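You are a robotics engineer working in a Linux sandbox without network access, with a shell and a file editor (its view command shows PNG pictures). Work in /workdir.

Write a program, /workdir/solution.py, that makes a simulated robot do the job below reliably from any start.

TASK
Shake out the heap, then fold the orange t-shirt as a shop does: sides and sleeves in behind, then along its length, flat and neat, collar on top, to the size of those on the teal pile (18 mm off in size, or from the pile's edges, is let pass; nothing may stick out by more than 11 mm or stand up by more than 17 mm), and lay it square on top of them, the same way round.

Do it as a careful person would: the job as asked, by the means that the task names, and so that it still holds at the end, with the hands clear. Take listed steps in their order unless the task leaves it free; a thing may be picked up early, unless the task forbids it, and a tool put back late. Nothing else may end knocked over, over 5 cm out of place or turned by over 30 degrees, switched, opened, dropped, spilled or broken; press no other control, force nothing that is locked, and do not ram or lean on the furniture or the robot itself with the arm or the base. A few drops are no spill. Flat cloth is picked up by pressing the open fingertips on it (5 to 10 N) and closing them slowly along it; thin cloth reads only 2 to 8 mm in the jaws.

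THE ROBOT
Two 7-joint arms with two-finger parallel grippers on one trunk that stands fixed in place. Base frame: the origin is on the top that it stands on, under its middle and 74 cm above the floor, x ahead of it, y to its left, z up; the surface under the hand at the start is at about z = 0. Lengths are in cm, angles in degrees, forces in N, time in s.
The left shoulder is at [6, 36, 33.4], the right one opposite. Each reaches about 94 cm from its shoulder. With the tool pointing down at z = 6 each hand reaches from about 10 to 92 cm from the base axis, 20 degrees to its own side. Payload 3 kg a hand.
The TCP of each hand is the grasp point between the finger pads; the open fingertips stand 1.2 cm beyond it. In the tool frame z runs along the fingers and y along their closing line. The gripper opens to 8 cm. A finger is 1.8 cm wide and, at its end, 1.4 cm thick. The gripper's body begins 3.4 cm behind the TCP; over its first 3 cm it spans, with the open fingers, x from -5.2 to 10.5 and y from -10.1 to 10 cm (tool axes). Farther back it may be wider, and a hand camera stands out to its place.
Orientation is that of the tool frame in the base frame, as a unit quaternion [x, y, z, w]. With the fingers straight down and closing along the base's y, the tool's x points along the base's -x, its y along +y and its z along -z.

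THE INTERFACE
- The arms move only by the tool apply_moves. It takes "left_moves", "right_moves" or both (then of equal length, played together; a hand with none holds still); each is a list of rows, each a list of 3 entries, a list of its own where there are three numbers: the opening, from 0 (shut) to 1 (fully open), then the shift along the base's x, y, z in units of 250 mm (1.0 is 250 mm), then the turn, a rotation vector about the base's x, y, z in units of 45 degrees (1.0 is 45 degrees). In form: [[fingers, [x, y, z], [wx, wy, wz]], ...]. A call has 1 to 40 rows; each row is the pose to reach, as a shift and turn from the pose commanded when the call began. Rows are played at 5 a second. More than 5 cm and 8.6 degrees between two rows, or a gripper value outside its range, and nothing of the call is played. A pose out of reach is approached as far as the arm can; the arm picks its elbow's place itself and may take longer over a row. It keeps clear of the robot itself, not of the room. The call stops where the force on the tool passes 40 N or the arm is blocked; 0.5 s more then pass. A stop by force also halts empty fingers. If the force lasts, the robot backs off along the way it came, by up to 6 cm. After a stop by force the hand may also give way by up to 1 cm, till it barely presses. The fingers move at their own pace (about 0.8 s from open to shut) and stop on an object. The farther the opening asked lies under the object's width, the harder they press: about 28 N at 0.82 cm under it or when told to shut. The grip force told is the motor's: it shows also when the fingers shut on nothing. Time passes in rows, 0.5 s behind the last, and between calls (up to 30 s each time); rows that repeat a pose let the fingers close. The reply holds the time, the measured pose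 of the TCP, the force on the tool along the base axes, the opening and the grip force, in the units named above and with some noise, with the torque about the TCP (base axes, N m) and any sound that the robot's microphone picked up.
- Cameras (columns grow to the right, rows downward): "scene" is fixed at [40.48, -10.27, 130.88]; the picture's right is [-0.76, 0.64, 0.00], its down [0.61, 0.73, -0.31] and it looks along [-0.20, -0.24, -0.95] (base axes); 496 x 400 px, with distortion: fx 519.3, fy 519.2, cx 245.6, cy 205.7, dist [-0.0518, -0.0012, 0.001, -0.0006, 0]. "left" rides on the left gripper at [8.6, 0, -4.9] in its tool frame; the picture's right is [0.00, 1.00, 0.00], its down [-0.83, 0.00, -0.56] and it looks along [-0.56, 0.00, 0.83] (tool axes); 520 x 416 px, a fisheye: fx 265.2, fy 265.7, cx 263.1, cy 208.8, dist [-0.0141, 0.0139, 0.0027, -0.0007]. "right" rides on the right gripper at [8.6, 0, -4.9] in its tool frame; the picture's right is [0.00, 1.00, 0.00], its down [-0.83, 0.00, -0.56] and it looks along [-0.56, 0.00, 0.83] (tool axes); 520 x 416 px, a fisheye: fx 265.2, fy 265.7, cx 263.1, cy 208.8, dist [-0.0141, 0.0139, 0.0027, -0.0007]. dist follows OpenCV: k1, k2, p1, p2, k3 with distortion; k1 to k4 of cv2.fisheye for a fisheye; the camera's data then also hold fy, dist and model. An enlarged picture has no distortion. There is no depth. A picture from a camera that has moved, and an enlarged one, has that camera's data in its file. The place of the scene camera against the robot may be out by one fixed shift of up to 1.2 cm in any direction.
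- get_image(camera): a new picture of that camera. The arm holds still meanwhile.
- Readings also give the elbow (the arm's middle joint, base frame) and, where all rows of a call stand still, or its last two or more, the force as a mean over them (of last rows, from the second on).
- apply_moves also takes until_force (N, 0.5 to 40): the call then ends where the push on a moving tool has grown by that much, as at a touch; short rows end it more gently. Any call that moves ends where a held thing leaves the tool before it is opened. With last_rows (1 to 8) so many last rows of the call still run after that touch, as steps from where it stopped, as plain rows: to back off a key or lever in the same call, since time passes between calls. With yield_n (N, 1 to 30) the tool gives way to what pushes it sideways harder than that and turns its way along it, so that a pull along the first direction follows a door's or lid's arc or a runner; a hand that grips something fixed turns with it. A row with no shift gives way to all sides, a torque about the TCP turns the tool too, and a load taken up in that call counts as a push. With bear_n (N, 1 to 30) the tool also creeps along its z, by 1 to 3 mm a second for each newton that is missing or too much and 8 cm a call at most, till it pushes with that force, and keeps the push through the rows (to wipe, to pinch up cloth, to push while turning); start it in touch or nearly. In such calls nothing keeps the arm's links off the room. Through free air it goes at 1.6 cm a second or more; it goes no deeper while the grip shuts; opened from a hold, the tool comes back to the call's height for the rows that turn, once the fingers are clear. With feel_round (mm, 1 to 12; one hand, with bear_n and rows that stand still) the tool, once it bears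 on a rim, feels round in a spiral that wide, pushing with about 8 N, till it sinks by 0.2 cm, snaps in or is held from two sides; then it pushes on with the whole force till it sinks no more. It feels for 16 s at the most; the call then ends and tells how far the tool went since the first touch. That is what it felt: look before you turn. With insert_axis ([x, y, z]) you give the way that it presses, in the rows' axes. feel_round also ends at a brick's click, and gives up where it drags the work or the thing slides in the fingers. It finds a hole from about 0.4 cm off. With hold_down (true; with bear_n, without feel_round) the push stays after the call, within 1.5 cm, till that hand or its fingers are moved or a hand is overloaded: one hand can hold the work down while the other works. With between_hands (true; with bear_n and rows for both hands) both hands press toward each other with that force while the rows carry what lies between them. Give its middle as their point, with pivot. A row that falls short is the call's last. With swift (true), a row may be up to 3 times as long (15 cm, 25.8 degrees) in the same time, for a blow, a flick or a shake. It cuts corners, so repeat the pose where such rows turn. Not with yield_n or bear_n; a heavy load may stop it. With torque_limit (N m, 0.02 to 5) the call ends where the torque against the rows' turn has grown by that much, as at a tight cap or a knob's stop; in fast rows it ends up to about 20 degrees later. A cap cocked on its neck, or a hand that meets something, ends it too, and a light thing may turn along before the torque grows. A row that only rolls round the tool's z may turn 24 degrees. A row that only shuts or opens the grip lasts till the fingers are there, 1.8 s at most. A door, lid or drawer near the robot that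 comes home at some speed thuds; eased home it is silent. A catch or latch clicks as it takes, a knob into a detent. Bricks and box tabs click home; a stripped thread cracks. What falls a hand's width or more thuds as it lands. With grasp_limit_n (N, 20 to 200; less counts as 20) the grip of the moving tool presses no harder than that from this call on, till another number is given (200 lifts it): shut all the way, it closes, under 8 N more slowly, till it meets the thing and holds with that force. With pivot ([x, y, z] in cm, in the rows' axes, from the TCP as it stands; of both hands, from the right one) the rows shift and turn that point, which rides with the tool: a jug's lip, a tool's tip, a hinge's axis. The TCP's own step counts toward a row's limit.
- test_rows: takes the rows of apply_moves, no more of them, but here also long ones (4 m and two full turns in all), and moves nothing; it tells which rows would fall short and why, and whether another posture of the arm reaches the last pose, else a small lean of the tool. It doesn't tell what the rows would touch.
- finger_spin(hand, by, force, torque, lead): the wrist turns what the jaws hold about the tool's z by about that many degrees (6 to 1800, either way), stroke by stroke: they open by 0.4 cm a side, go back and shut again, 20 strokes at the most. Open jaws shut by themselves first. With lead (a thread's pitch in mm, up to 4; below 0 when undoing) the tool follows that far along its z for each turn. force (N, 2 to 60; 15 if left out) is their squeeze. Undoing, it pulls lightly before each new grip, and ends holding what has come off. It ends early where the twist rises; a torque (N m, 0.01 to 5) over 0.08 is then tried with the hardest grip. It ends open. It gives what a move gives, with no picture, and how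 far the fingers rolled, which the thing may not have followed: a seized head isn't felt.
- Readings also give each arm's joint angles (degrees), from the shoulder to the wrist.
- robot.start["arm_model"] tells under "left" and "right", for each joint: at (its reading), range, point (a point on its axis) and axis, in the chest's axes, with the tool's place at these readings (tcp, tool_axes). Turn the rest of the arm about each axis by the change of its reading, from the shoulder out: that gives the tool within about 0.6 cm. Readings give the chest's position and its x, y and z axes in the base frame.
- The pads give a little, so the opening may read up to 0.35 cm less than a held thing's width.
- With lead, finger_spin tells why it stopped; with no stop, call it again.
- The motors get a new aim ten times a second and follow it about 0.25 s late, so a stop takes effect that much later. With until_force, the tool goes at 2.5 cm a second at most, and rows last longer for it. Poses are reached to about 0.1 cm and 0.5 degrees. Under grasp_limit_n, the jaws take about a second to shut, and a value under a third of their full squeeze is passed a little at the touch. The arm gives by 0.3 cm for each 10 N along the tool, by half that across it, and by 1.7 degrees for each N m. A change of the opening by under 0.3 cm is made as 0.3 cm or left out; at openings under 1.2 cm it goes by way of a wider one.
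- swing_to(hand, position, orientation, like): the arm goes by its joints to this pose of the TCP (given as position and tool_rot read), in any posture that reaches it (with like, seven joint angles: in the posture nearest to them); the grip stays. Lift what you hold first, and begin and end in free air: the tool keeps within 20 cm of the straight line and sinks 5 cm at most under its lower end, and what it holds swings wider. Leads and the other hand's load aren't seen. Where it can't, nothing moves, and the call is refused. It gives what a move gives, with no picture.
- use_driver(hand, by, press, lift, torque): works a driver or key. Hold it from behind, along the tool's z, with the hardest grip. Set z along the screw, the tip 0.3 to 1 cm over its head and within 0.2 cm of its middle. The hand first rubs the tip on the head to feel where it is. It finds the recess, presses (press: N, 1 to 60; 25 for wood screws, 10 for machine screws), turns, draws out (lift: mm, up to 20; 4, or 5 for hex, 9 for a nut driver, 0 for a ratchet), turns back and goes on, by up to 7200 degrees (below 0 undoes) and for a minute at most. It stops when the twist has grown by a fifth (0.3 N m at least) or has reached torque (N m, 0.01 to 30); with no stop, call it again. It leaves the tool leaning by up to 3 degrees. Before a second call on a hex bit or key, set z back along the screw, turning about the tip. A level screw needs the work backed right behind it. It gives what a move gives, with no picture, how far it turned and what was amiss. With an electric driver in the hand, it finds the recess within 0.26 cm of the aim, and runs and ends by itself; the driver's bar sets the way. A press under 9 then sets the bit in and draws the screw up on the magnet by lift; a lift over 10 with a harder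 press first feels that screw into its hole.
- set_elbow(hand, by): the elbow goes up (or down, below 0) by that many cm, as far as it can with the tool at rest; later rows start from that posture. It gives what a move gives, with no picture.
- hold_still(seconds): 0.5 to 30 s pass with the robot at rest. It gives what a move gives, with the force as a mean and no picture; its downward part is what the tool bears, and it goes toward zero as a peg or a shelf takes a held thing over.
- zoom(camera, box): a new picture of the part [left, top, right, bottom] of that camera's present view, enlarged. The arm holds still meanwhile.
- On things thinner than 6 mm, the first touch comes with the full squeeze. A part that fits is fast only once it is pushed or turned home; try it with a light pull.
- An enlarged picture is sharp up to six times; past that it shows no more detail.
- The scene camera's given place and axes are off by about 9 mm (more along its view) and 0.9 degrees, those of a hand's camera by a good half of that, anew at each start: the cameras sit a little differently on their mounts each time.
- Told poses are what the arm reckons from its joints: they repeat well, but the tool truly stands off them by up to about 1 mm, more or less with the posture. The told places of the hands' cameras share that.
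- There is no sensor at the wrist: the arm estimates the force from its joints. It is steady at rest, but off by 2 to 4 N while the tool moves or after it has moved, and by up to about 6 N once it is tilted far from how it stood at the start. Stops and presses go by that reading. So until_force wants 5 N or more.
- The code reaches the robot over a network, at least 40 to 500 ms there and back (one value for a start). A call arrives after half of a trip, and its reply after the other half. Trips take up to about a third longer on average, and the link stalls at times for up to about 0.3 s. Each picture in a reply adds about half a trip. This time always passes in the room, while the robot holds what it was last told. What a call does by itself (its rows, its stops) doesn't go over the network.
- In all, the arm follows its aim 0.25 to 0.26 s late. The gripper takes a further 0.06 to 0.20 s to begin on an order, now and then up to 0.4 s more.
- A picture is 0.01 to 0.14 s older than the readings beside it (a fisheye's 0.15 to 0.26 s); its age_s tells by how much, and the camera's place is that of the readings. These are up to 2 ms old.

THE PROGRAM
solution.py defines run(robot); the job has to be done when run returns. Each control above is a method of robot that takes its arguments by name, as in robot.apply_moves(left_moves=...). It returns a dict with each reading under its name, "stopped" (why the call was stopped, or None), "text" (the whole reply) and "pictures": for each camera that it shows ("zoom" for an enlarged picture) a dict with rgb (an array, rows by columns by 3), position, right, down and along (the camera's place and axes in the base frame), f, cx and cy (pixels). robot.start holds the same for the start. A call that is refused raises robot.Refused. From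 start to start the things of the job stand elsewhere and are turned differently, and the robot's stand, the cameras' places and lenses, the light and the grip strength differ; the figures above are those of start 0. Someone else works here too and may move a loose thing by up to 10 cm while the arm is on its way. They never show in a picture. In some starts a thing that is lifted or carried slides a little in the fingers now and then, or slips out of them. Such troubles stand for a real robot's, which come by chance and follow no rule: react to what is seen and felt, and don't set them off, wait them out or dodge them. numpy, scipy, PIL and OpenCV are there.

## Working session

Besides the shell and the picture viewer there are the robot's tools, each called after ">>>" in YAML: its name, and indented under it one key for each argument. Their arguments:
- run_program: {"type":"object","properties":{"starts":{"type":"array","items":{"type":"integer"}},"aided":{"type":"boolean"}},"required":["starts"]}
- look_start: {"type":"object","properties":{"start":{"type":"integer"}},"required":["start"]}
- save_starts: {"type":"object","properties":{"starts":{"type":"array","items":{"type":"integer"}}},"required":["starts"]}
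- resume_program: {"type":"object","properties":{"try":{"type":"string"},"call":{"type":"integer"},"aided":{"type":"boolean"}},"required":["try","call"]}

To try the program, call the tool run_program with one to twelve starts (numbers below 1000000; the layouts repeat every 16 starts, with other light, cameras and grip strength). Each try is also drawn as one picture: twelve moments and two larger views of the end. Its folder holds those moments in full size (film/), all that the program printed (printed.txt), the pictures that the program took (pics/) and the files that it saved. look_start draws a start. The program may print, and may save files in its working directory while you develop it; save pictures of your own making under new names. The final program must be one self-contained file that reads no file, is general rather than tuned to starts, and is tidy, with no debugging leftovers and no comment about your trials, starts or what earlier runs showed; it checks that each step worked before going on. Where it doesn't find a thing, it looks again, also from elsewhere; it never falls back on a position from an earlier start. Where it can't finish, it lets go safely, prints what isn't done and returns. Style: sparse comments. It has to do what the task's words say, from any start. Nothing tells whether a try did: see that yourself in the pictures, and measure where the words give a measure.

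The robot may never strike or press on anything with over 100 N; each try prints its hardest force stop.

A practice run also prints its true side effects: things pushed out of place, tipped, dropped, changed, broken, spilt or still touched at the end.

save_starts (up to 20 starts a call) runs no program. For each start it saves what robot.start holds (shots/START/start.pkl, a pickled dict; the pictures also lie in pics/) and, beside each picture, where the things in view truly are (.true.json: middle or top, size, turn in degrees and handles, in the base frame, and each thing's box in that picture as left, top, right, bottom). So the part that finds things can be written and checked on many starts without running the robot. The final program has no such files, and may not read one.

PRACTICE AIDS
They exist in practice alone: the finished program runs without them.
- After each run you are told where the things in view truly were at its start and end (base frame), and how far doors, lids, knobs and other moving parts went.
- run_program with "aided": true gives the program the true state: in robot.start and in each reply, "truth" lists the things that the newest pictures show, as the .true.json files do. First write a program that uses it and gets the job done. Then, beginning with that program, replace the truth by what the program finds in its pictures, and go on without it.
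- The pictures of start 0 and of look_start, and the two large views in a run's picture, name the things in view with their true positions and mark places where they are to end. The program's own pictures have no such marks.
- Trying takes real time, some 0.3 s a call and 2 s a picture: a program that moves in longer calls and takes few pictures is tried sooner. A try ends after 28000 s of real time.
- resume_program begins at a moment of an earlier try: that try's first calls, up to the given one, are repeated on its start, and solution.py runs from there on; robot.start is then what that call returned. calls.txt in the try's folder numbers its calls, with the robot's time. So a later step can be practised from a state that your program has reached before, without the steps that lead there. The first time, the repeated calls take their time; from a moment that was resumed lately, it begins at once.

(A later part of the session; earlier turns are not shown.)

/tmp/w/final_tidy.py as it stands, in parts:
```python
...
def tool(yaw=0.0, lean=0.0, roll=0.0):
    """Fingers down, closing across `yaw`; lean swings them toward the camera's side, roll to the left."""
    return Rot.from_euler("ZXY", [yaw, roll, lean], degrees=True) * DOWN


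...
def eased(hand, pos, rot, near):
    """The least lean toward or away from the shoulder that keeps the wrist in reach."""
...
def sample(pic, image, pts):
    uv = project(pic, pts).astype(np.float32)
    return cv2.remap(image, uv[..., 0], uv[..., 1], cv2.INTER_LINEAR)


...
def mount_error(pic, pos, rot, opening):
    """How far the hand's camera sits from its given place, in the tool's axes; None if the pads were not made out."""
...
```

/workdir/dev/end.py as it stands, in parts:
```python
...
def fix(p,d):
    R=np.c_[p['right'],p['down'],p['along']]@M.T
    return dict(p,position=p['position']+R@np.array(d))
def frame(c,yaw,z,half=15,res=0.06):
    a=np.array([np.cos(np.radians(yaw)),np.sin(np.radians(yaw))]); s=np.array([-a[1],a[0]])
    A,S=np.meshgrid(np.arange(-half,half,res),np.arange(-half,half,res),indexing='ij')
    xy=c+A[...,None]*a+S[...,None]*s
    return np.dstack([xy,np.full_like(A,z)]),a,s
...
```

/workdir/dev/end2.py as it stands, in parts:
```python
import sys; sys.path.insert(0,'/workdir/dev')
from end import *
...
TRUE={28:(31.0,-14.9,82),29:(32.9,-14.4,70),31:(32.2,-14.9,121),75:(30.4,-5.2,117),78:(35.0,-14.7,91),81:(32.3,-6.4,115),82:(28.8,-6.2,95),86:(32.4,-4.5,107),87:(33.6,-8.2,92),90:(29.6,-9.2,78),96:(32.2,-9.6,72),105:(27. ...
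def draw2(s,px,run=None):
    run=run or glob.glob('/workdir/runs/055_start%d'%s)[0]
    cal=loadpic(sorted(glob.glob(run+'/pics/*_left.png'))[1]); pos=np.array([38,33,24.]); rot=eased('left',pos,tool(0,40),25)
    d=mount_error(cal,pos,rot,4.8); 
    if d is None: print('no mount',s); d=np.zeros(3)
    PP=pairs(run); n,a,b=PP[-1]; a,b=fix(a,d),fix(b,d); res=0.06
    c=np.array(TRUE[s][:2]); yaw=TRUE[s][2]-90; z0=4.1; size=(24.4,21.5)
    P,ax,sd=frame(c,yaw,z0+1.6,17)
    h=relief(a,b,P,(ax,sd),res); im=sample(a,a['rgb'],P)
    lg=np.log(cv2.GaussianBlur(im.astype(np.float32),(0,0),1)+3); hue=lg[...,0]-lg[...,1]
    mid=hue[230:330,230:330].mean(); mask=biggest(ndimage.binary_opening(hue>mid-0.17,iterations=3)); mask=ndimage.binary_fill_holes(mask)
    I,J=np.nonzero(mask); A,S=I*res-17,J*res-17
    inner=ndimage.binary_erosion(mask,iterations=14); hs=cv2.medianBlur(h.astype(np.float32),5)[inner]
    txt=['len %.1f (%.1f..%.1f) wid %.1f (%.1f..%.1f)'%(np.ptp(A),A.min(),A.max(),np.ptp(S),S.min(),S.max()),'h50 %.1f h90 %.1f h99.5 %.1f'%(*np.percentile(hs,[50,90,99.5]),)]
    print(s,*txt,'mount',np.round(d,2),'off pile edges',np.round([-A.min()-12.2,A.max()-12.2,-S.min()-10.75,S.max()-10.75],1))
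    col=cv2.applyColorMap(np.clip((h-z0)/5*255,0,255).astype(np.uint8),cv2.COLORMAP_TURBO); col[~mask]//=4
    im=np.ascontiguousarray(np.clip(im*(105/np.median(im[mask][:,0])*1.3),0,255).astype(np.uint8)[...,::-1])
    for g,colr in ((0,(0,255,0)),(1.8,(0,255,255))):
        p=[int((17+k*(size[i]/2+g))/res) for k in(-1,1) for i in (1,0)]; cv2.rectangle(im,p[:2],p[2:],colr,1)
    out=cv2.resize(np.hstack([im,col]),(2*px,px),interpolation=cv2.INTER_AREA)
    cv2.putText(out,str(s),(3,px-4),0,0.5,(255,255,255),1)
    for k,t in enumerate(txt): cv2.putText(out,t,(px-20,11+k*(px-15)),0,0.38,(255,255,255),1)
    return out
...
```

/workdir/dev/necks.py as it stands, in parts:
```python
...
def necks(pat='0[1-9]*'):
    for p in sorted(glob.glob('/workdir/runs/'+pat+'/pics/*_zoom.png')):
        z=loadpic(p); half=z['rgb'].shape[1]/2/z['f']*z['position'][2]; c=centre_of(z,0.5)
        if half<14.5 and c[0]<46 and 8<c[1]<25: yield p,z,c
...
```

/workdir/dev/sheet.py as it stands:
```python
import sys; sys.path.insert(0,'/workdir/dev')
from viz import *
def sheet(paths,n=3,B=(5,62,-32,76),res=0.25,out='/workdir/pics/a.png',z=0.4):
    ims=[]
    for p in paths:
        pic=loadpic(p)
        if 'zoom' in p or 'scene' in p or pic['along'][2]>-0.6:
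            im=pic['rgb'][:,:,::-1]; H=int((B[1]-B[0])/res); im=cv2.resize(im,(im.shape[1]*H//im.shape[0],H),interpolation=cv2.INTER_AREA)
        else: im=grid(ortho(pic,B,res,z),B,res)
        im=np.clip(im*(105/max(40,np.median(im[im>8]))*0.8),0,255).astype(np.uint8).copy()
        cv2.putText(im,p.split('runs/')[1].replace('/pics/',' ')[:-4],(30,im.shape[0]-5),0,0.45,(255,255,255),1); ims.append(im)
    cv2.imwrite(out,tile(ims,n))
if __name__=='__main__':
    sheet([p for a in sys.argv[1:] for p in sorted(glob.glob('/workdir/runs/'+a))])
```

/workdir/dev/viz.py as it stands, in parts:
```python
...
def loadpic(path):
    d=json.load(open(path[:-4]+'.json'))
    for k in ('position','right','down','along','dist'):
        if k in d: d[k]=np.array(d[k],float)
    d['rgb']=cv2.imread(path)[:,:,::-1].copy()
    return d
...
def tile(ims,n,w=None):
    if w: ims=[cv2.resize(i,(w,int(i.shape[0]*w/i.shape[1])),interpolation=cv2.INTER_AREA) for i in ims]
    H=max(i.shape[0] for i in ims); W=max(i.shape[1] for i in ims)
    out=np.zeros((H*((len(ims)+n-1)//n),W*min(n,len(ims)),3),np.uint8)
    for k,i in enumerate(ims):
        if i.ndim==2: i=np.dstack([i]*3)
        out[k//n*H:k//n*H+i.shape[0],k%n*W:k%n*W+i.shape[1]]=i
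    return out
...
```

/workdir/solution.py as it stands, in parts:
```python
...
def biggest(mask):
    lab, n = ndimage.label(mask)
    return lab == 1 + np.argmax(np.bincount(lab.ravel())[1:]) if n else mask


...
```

View /workdir/pics/a.png

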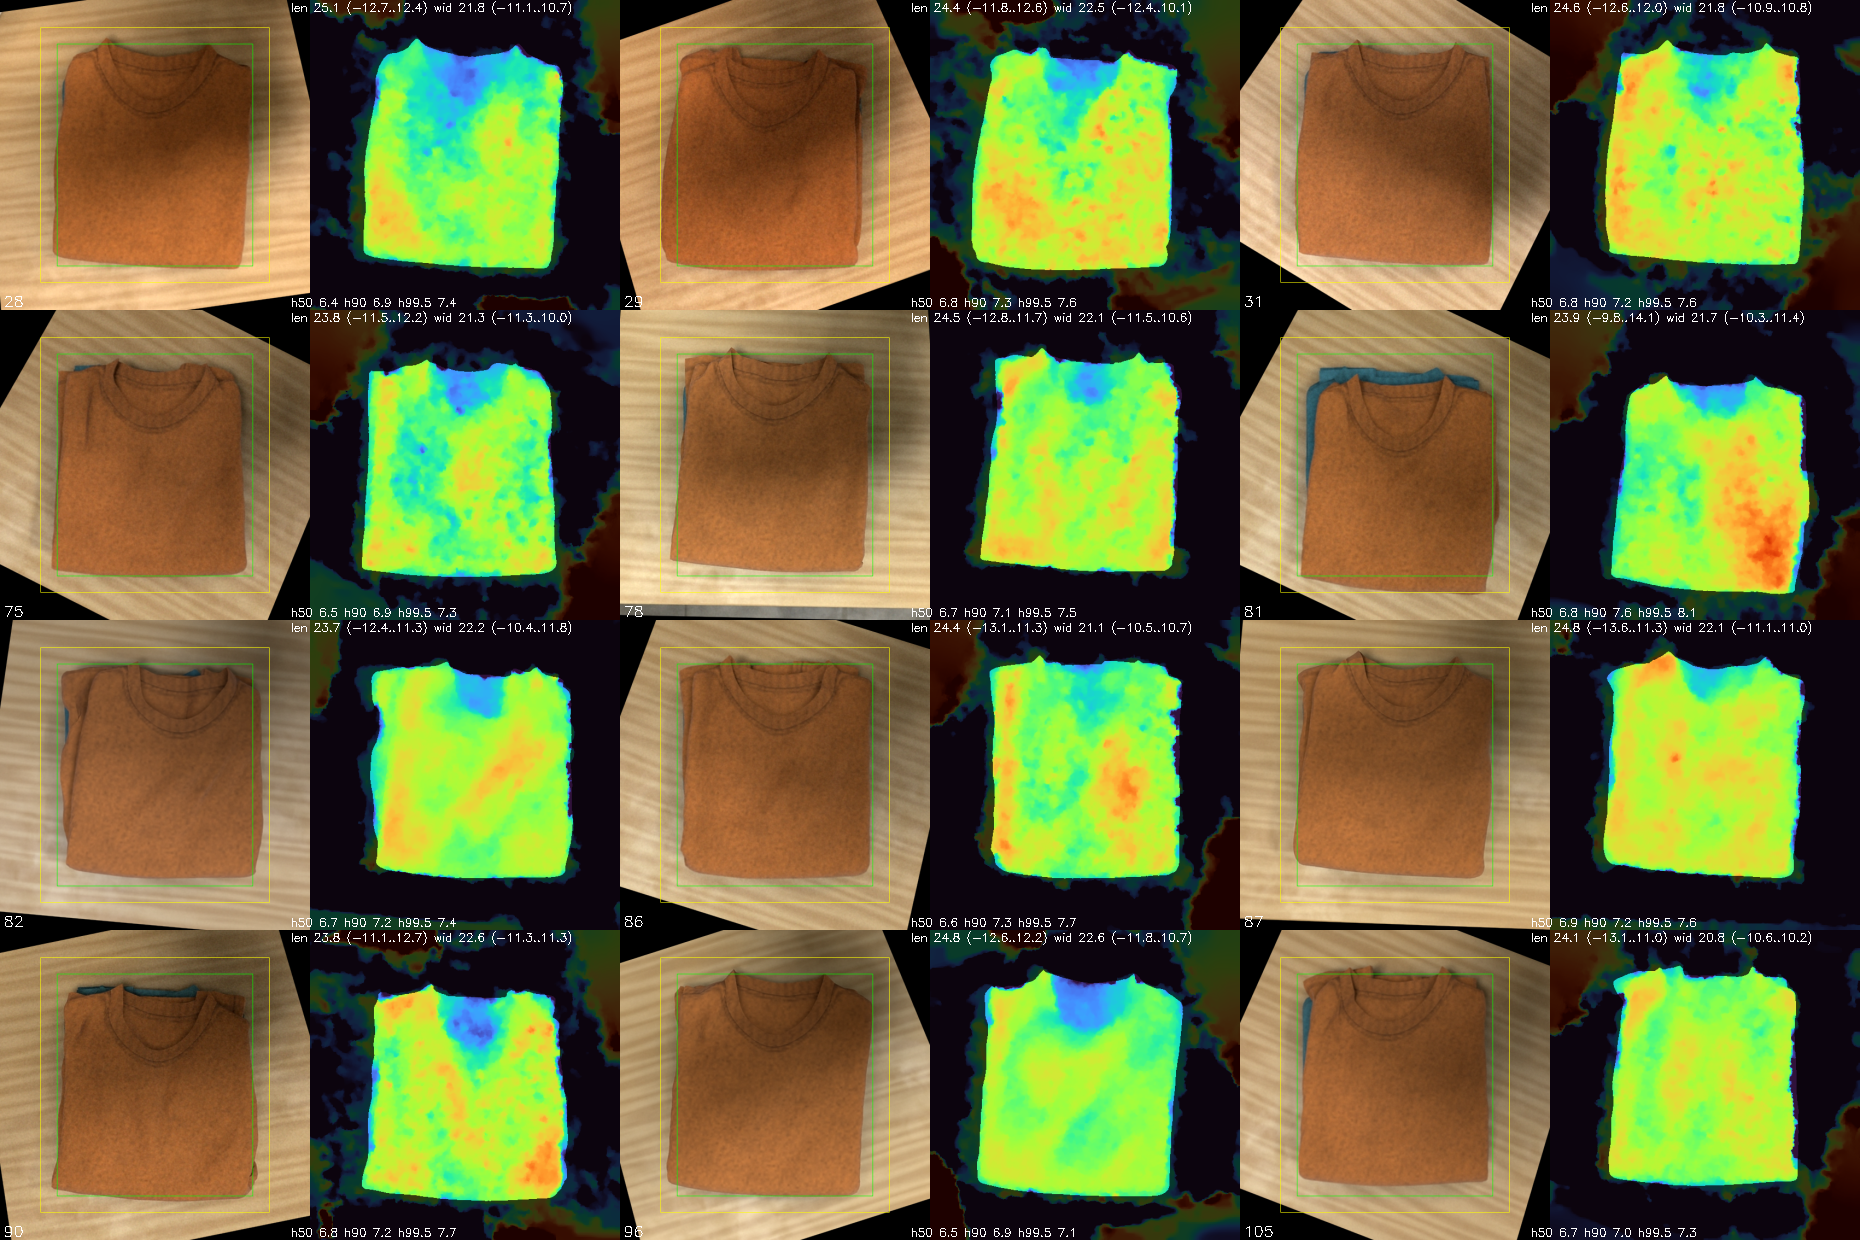

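```bash
cd /workdir; for s in 86 87; do echo == $s; grep -n -i -B2 -A2 "stop\|force" runs/055_start$s/calls.txt | cut -c1-260 | head -20; done; head -5 runs/055_start81/calls.txt | cut -c1-260; tail -75 runs/055_start81/calls.txt | cut -c1-170
```

```text
== 86
== 87
1 2.8 s apply_moves
2 3.0 s get_image
3 3.3 s get_image
4 5.5 s apply_moves
5 5.7 s get_image
482 1187.4 s apply_moves
483 1188.9 s apply_moves
484 1192.1 s apply_moves
485 1197.0 s swing_to
486 1198.1 s apply_moves
487 1198.4 s get_image
488 1198.7 s zoom
489 1202.2 s apply_moves
490 1204.3 s apply_moves
491 1204.5 s get_image
492 1206.2 s apply_moves
493 1208.5 s apply_moves
494 1209.6 s apply_moves
495 1210.9 s apply_moves
496 1214.2 s apply_moves
497 1214.4 s get_image
498 1216.1 s apply_moves
499 1218.2 s apply_moves
500 1219.3 s apply_moves
501 1221.4 s apply_moves
502 1222.7 s apply_moves
503 1222.8 s get_image
504 1224.5 s apply_moves
505 1226.6 s apply_moves
506 1227.7 s apply_moves
507 1235.3 s apply_moves
508 1237.2 s set_elbow
509 1241.3 s apply_moves
510 1243.5 s apply_moves
511 1245.9 s apply_moves
512 1250.8 s apply_moves
513 1252.1 s swing_to
514 1254.2 s swing_to
515 1256.4 s apply_moves
516 1257.8 s apply_moves
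517 1258.0 s get_image
518 1258.3 s zoom
519 1259.9 s apply_moves
520 1260.1 s get_image
521 1260.4 s zoom
522 1263.9 s apply_moves
523 1272.7 s apply_moves
524 1281.2 s apply_moves
525 1282.3 s apply_moves
526 1283.8 s apply_moves
527 1286.7 s apply_moves
528 1288.0 s apply_moves
529 1288.2 s get_image
530 1288.4 s zoom
531 1290.1 s apply_moves
532 1290.2 s get_image
533 1290.5 s zoom
534 1293.9 s apply_moves
535 1302.7 s apply_moves
536 1308.8 s apply_moves
537 1309.9 s apply_moves
538 1311.2 s apply_moves
539 1314.2 s apply_moves
540 1315.5 s apply_moves
541 1315.7 s get_image
542 1315.9 s zoom
543 1317.5 s apply_moves
544 1317.7 s get_image
545 1318.0 s zoom
546 1321.4 s apply_moves
547 1325.6 s apply_moves
548 1326.8 s apply_moves
549 1329.7 s apply_moves
550 1332.2 s swing_to
551 1333.5 s apply_moves
552 1333.7 s get_image
553 1334.0 s zoom
554 1335.5 s apply_moves
555 1335.7 s get_image
556 1336.0 s zoom
```

View /workdir/runs/055_start81/film.png

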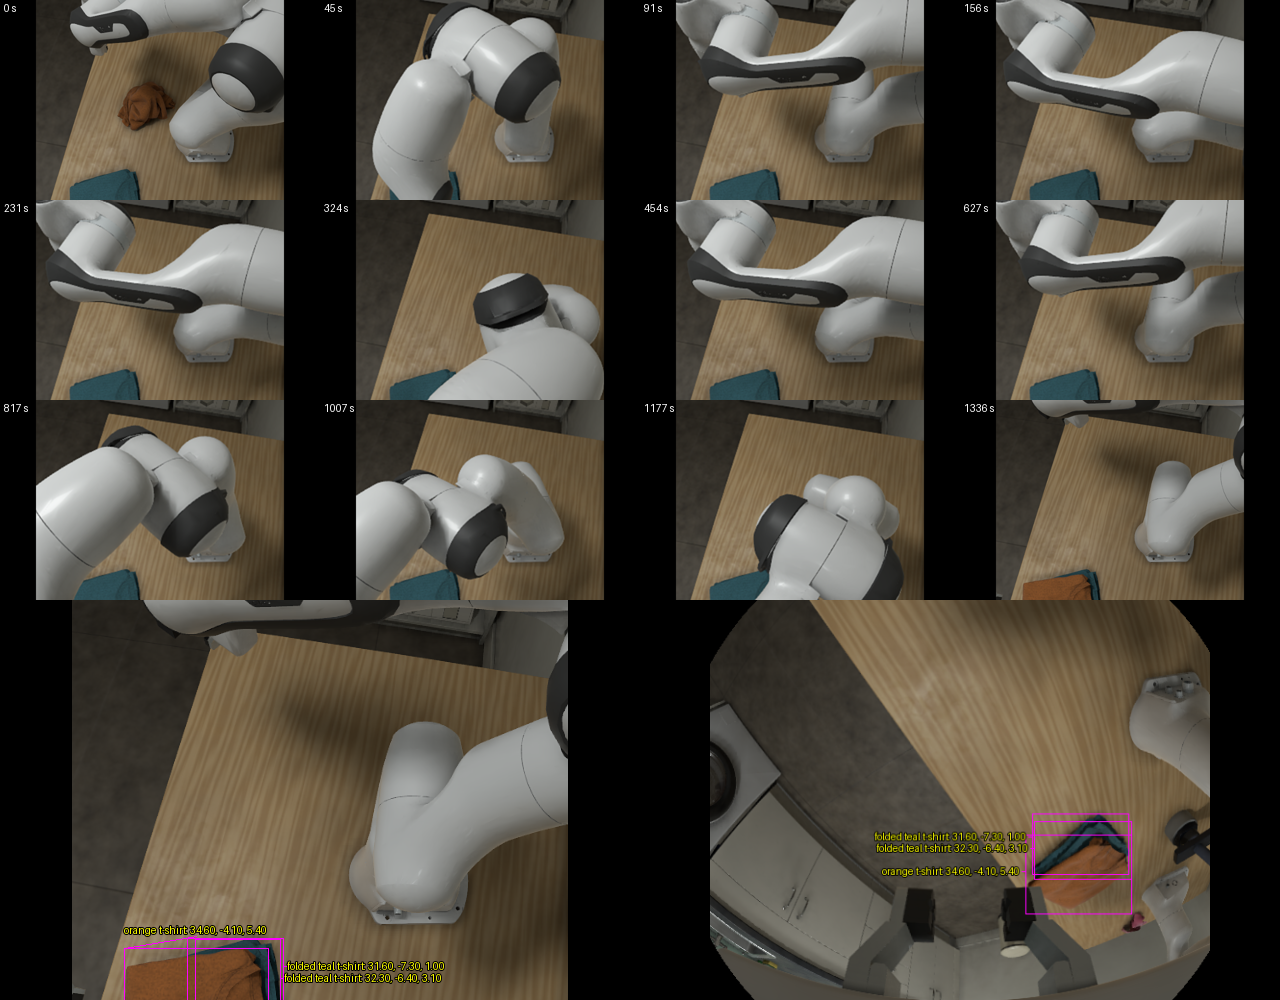

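```bash
cd /workdir; cat dev/looks.py; python - <<'EOF'
import sys; sys.path.insert(0,'/workdir/dev')
from end2 import *
run='/workdir/runs/055_start81'
cal=loadpic(sorted(glob.glob(run+'/pics/*_left.png'))[1]); pos=np.array([38,33,24.]); rot=eased('left',pos,tool(0,40),25)
d=mount_error(cal,pos,rot,4.8)
Z=sorted(glob.glob(run+'/pics/*_zoom.png')); print([z[-12:-9] for z in Z])
ims=[]
def show(p,c,yaw,z,name):
    P,ax,sd=frame(np.array(c),yaw,z,17); im=np.ascontiguousarray(sample(p,p['rgb'],P)[...,::-1]); im=np.clip(im*1.6,0,255).astype(np.uint8)
    q=[int((17+k*((24.4,21.5)[i]/2))/0.06) for k in(-1,1) for i in (1,0)]; cv2.rectangle(im,q[:2],q[2:],(0,255,0),1)
    cv2.putText(im,name,(5,20),0,0.7,(255,255,255),2); return im
ims.append(show(fix(loadpic(Z[0]),d),(32.3,-6.4),25,4,Z[0][-12:]))
for z in Z[-9:][::2]: ims.append(show(fix(loadpic(z),d),(32.3,-6.4),25,5.7,z[-12:]))
L=sorted(glob.glob(run+'/pics/*_left.png'))
n=Z[-9][-12:-9]; l=[x for x in L if x[-12:-9]<n][-1]
ims.append(show(fix(loadpic(l),d),(37,19),-85,1.4,l[-12:]))
cv2.imwrite('/workdir/pics/a.png',tile(ims,4,420))
EOF
```

```text
import sys; sys.path.insert(0,'/workdir/dev')
from sheet import *
run=sys.argv[1]; starts=sys.argv[2].split(','); n=int(sys.argv[3]) if len(sys.argv)>3 else 6; last=len(sys.argv)>4
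ims=[]; B=(10,60,0,68); res=0.27 if n>4 else 0.2
for s in starts:
    row=[]
    for p in sorted(glob.glob(f'/workdir/runs/{run}_start{s}/pics/*_left.png'))[1:]:
        pic=loadpic(p)
        if pic['position'][2]>45 and abs(pic['position'][1]-33)<3 and int(os.path.basename(p)[:3])>4:
            im=grid(ortho(pic,B,res,0.5),B,res)
            im=np.clip(im*(105/max(40,np.median(im[im>8]))*0.9),0,255).astype(np.uint8).copy()
            cv2.putText(im,s+':'+os.path.basename(p)[:3],(30,im.shape[0]-5),0,0.45,(255,255,255),1); row.append(im)
    row=row[-n:] if last else row[:n]
    ims+=row+[np.zeros((10,10,3),np.uint8)]*(n-len(row))
cv2.imwrite('/workdir/pics/a.png',tile(ims,n))
['010', '200', '242', '262', '471', '491', '544', '575', '578', '587', '590', '600', '603', '611', '614']
```

View /workdir/pics/a.png

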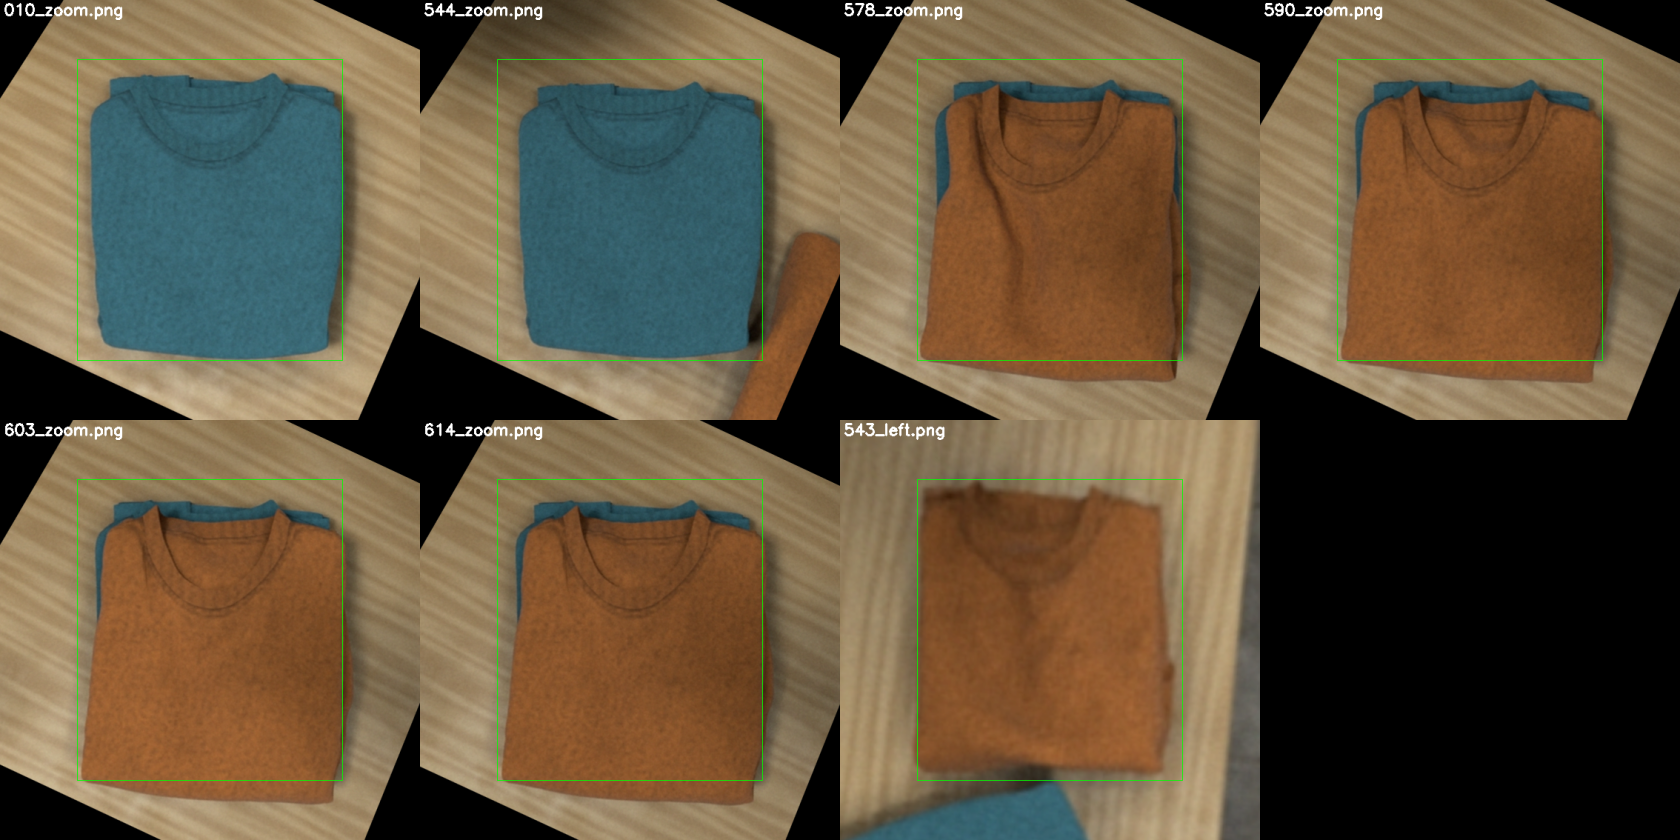

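```bash
cd /workdir; cat > /tmp/w/cmp.py <<'EOF'
import sys; sys.path.insert(0,'/workdir/dev')
from end2 import *
ims=[]
def ext(mask):
    I,J=np.nonzero(mask); A,S=I*0.06-17,J*0.06-17
    return np.array([A.min(),A.max(),S.min(),S.max()])
for s in TRUE:
    run='/workdir/runs/055_start%d'%s
    cal=loadpic(sorted(glob.glob(run+'/pics/*_left.png'))[1]); pos=np.array([38,33,24.]); rot=eased('left',pos,tool(0,40),25)
    d=mount_error(cal,pos,rot,4.8); Z=sorted(glob.glob(run+'/pics/*_zoom.png')); c=np.array(TRUE[s][:2]); yaw=TRUE[s][2]-90
    def get(f,z):
        p=fix(loadpic(f),d); im=sample(p,p['rgb'],frame(c,yaw,z,17)[0]); lg=np.log(cv2.GaussianBlur(im.astype(np.float32),(0,0),1)+3)
        return im,lg[...,0]-lg[...,1]
    for f in Z[::-1]:
        im,h=get(f,3.2)
        if h[230:330,230:330].mean()<-0.2: break
    teal=ndimage.binary_fill_holes(biggest(ndimage.binary_opening(h<-0.15,iterations=3)))
    im,h=get(Z[-2],5.6); o=ndimage.binary_fill_holes(biggest(ndimage.binary_opening(h>h[230:330,230:330].mean()-0.17,iterations=3)))
    a,b=ext(teal),ext(o)
    print(s,'teal %.1f x %.1f'%(a[1]-a[0],a[3]-a[2]),'orange %.1f x %.1f'%(b[1]-b[0],b[3]-b[2]),'beyond',np.round((b-a)*[-1,1,-1,1],1))
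    im=np.ascontiguousarray(np.clip(im*(135/np.median(im[o][:,0])),0,255).astype(np.uint8)[...,::-1])
    cv2.drawContours(im,cv2.findContours(teal.astype(np.uint8),0,1)[0],-1,(255,255,0),2); cv2.putText(im,str(s),(5,30),0,1,(255,255,255),2); ims.append(im)
cv2.imwrite('/workdir/pics/a.png',tile(ims,4,380))
EOF
python /tmp/w/cmp.py; cmp solution.py runs/055_start90/solution.py && echo "solution.py is the file that was run"; cat runs/055_start8[67]/printed.txt
```

```text
28 teal 23.4 x 20.9 orange 25.2 x 22.0 beyond [1.4 0.4 0.5 0.5]
29 teal 23.5 x 20.9 orange 24.5 x 22.6 beyond [0.5 0.5 1.6 0.1]
31 teal 23.5 x 20.9 orange 24.7 x 21.8 beyond [0.7 0.4 0.7 0.3]
75 teal 23.3 x 20.8 orange 23.9 x 21.3 beyond [ 0.3  0.2  0.7 -0.1]
78 teal 23.7 x 20.9 orange 24.5 x 22.1 beyond [0.8 0.1 1.  0.3]
81 teal 23.5 x 20.8 orange 23.9 x 21.8 beyond [-1.6  2.   0.3  0.7]
82 teal 23.6 x 21.0 orange 23.8 x 22.2 beyond [-0.   0.1  0.1  1.1]
86 teal 23.6 x 21.0 orange 24.4 x 21.1 beyond [ 0.8  0.  -0.1  0.2]
87 teal 23.6 x 21.0 orange 24.8 x 22.2 beyond [1.1 0.1 0.7 0.5]
90 teal 23.5 x 20.8 orange 23.8 x 22.6 beyond [-0.5  0.8  1.   0.7]
96 teal 23.6 x 20.9 orange 24.8 x 22.6 beyond [0.9 0.2 1.1 0.7]
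105 teal 23.6 x 21.0 orange 24.1 x 20.8 beyond [ 0.8 -0.2 -0.1 -0.1]
solution.py is the file that was run
The shirt lies folded on the pile.
The shirt lies folded on the pile.
```

View /workdir/pics/a.png

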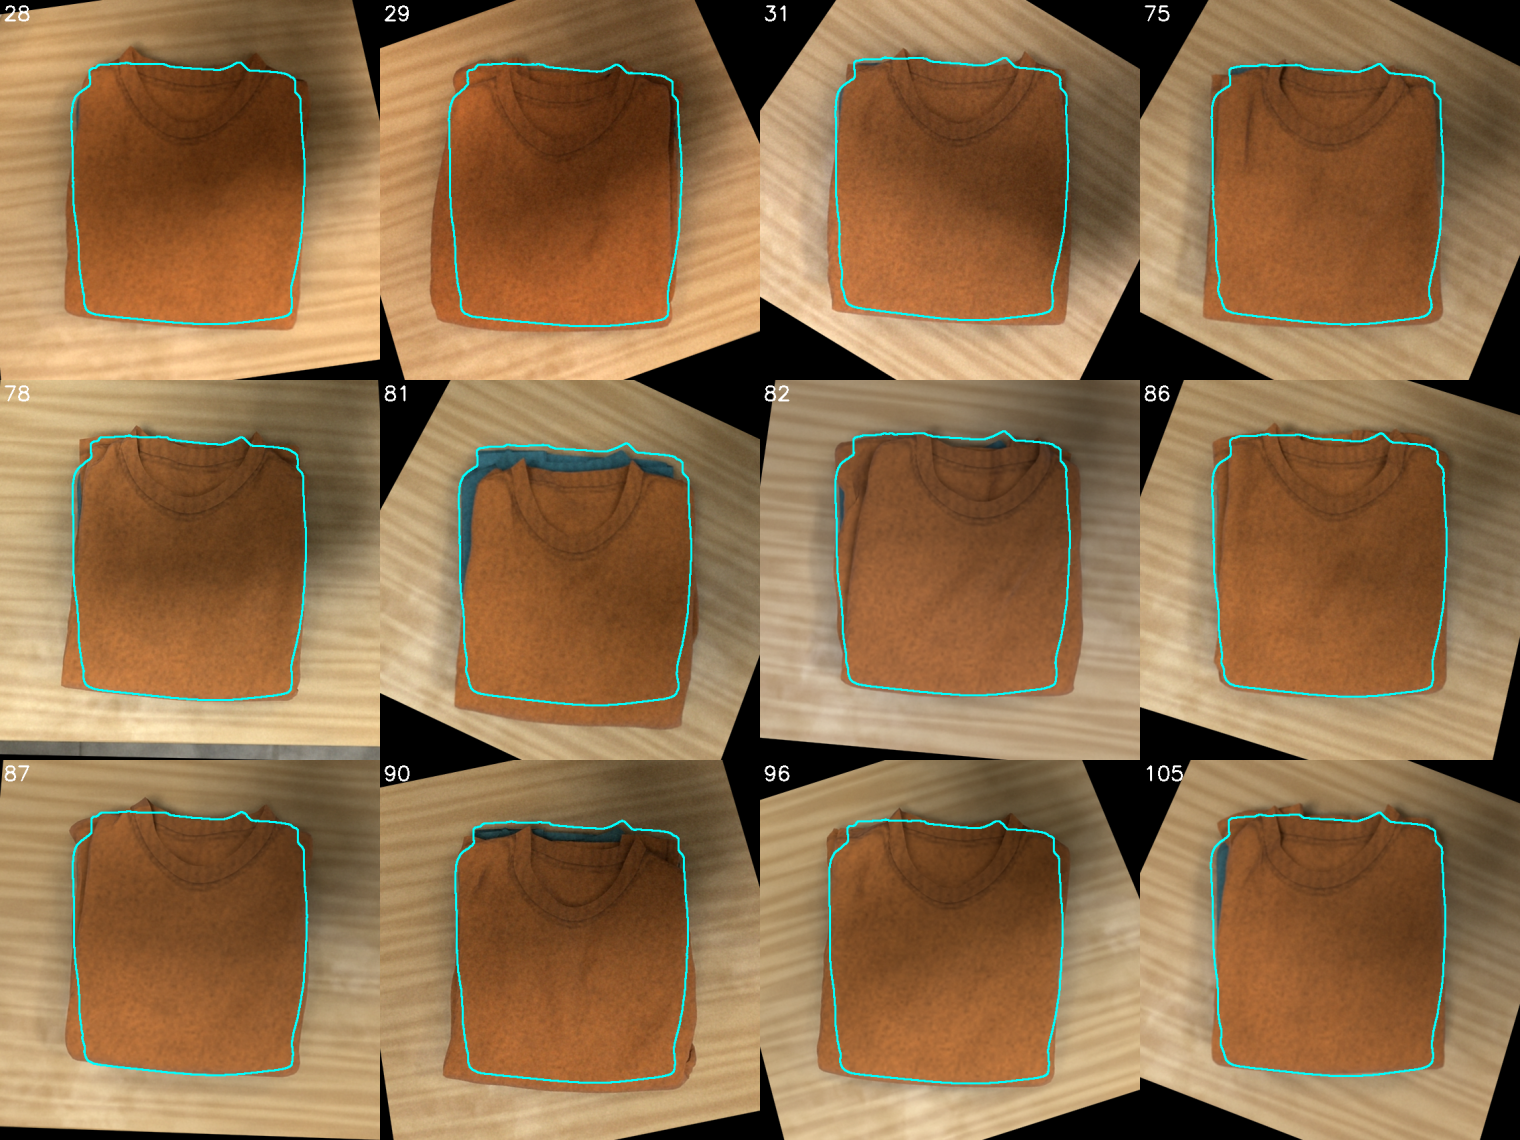

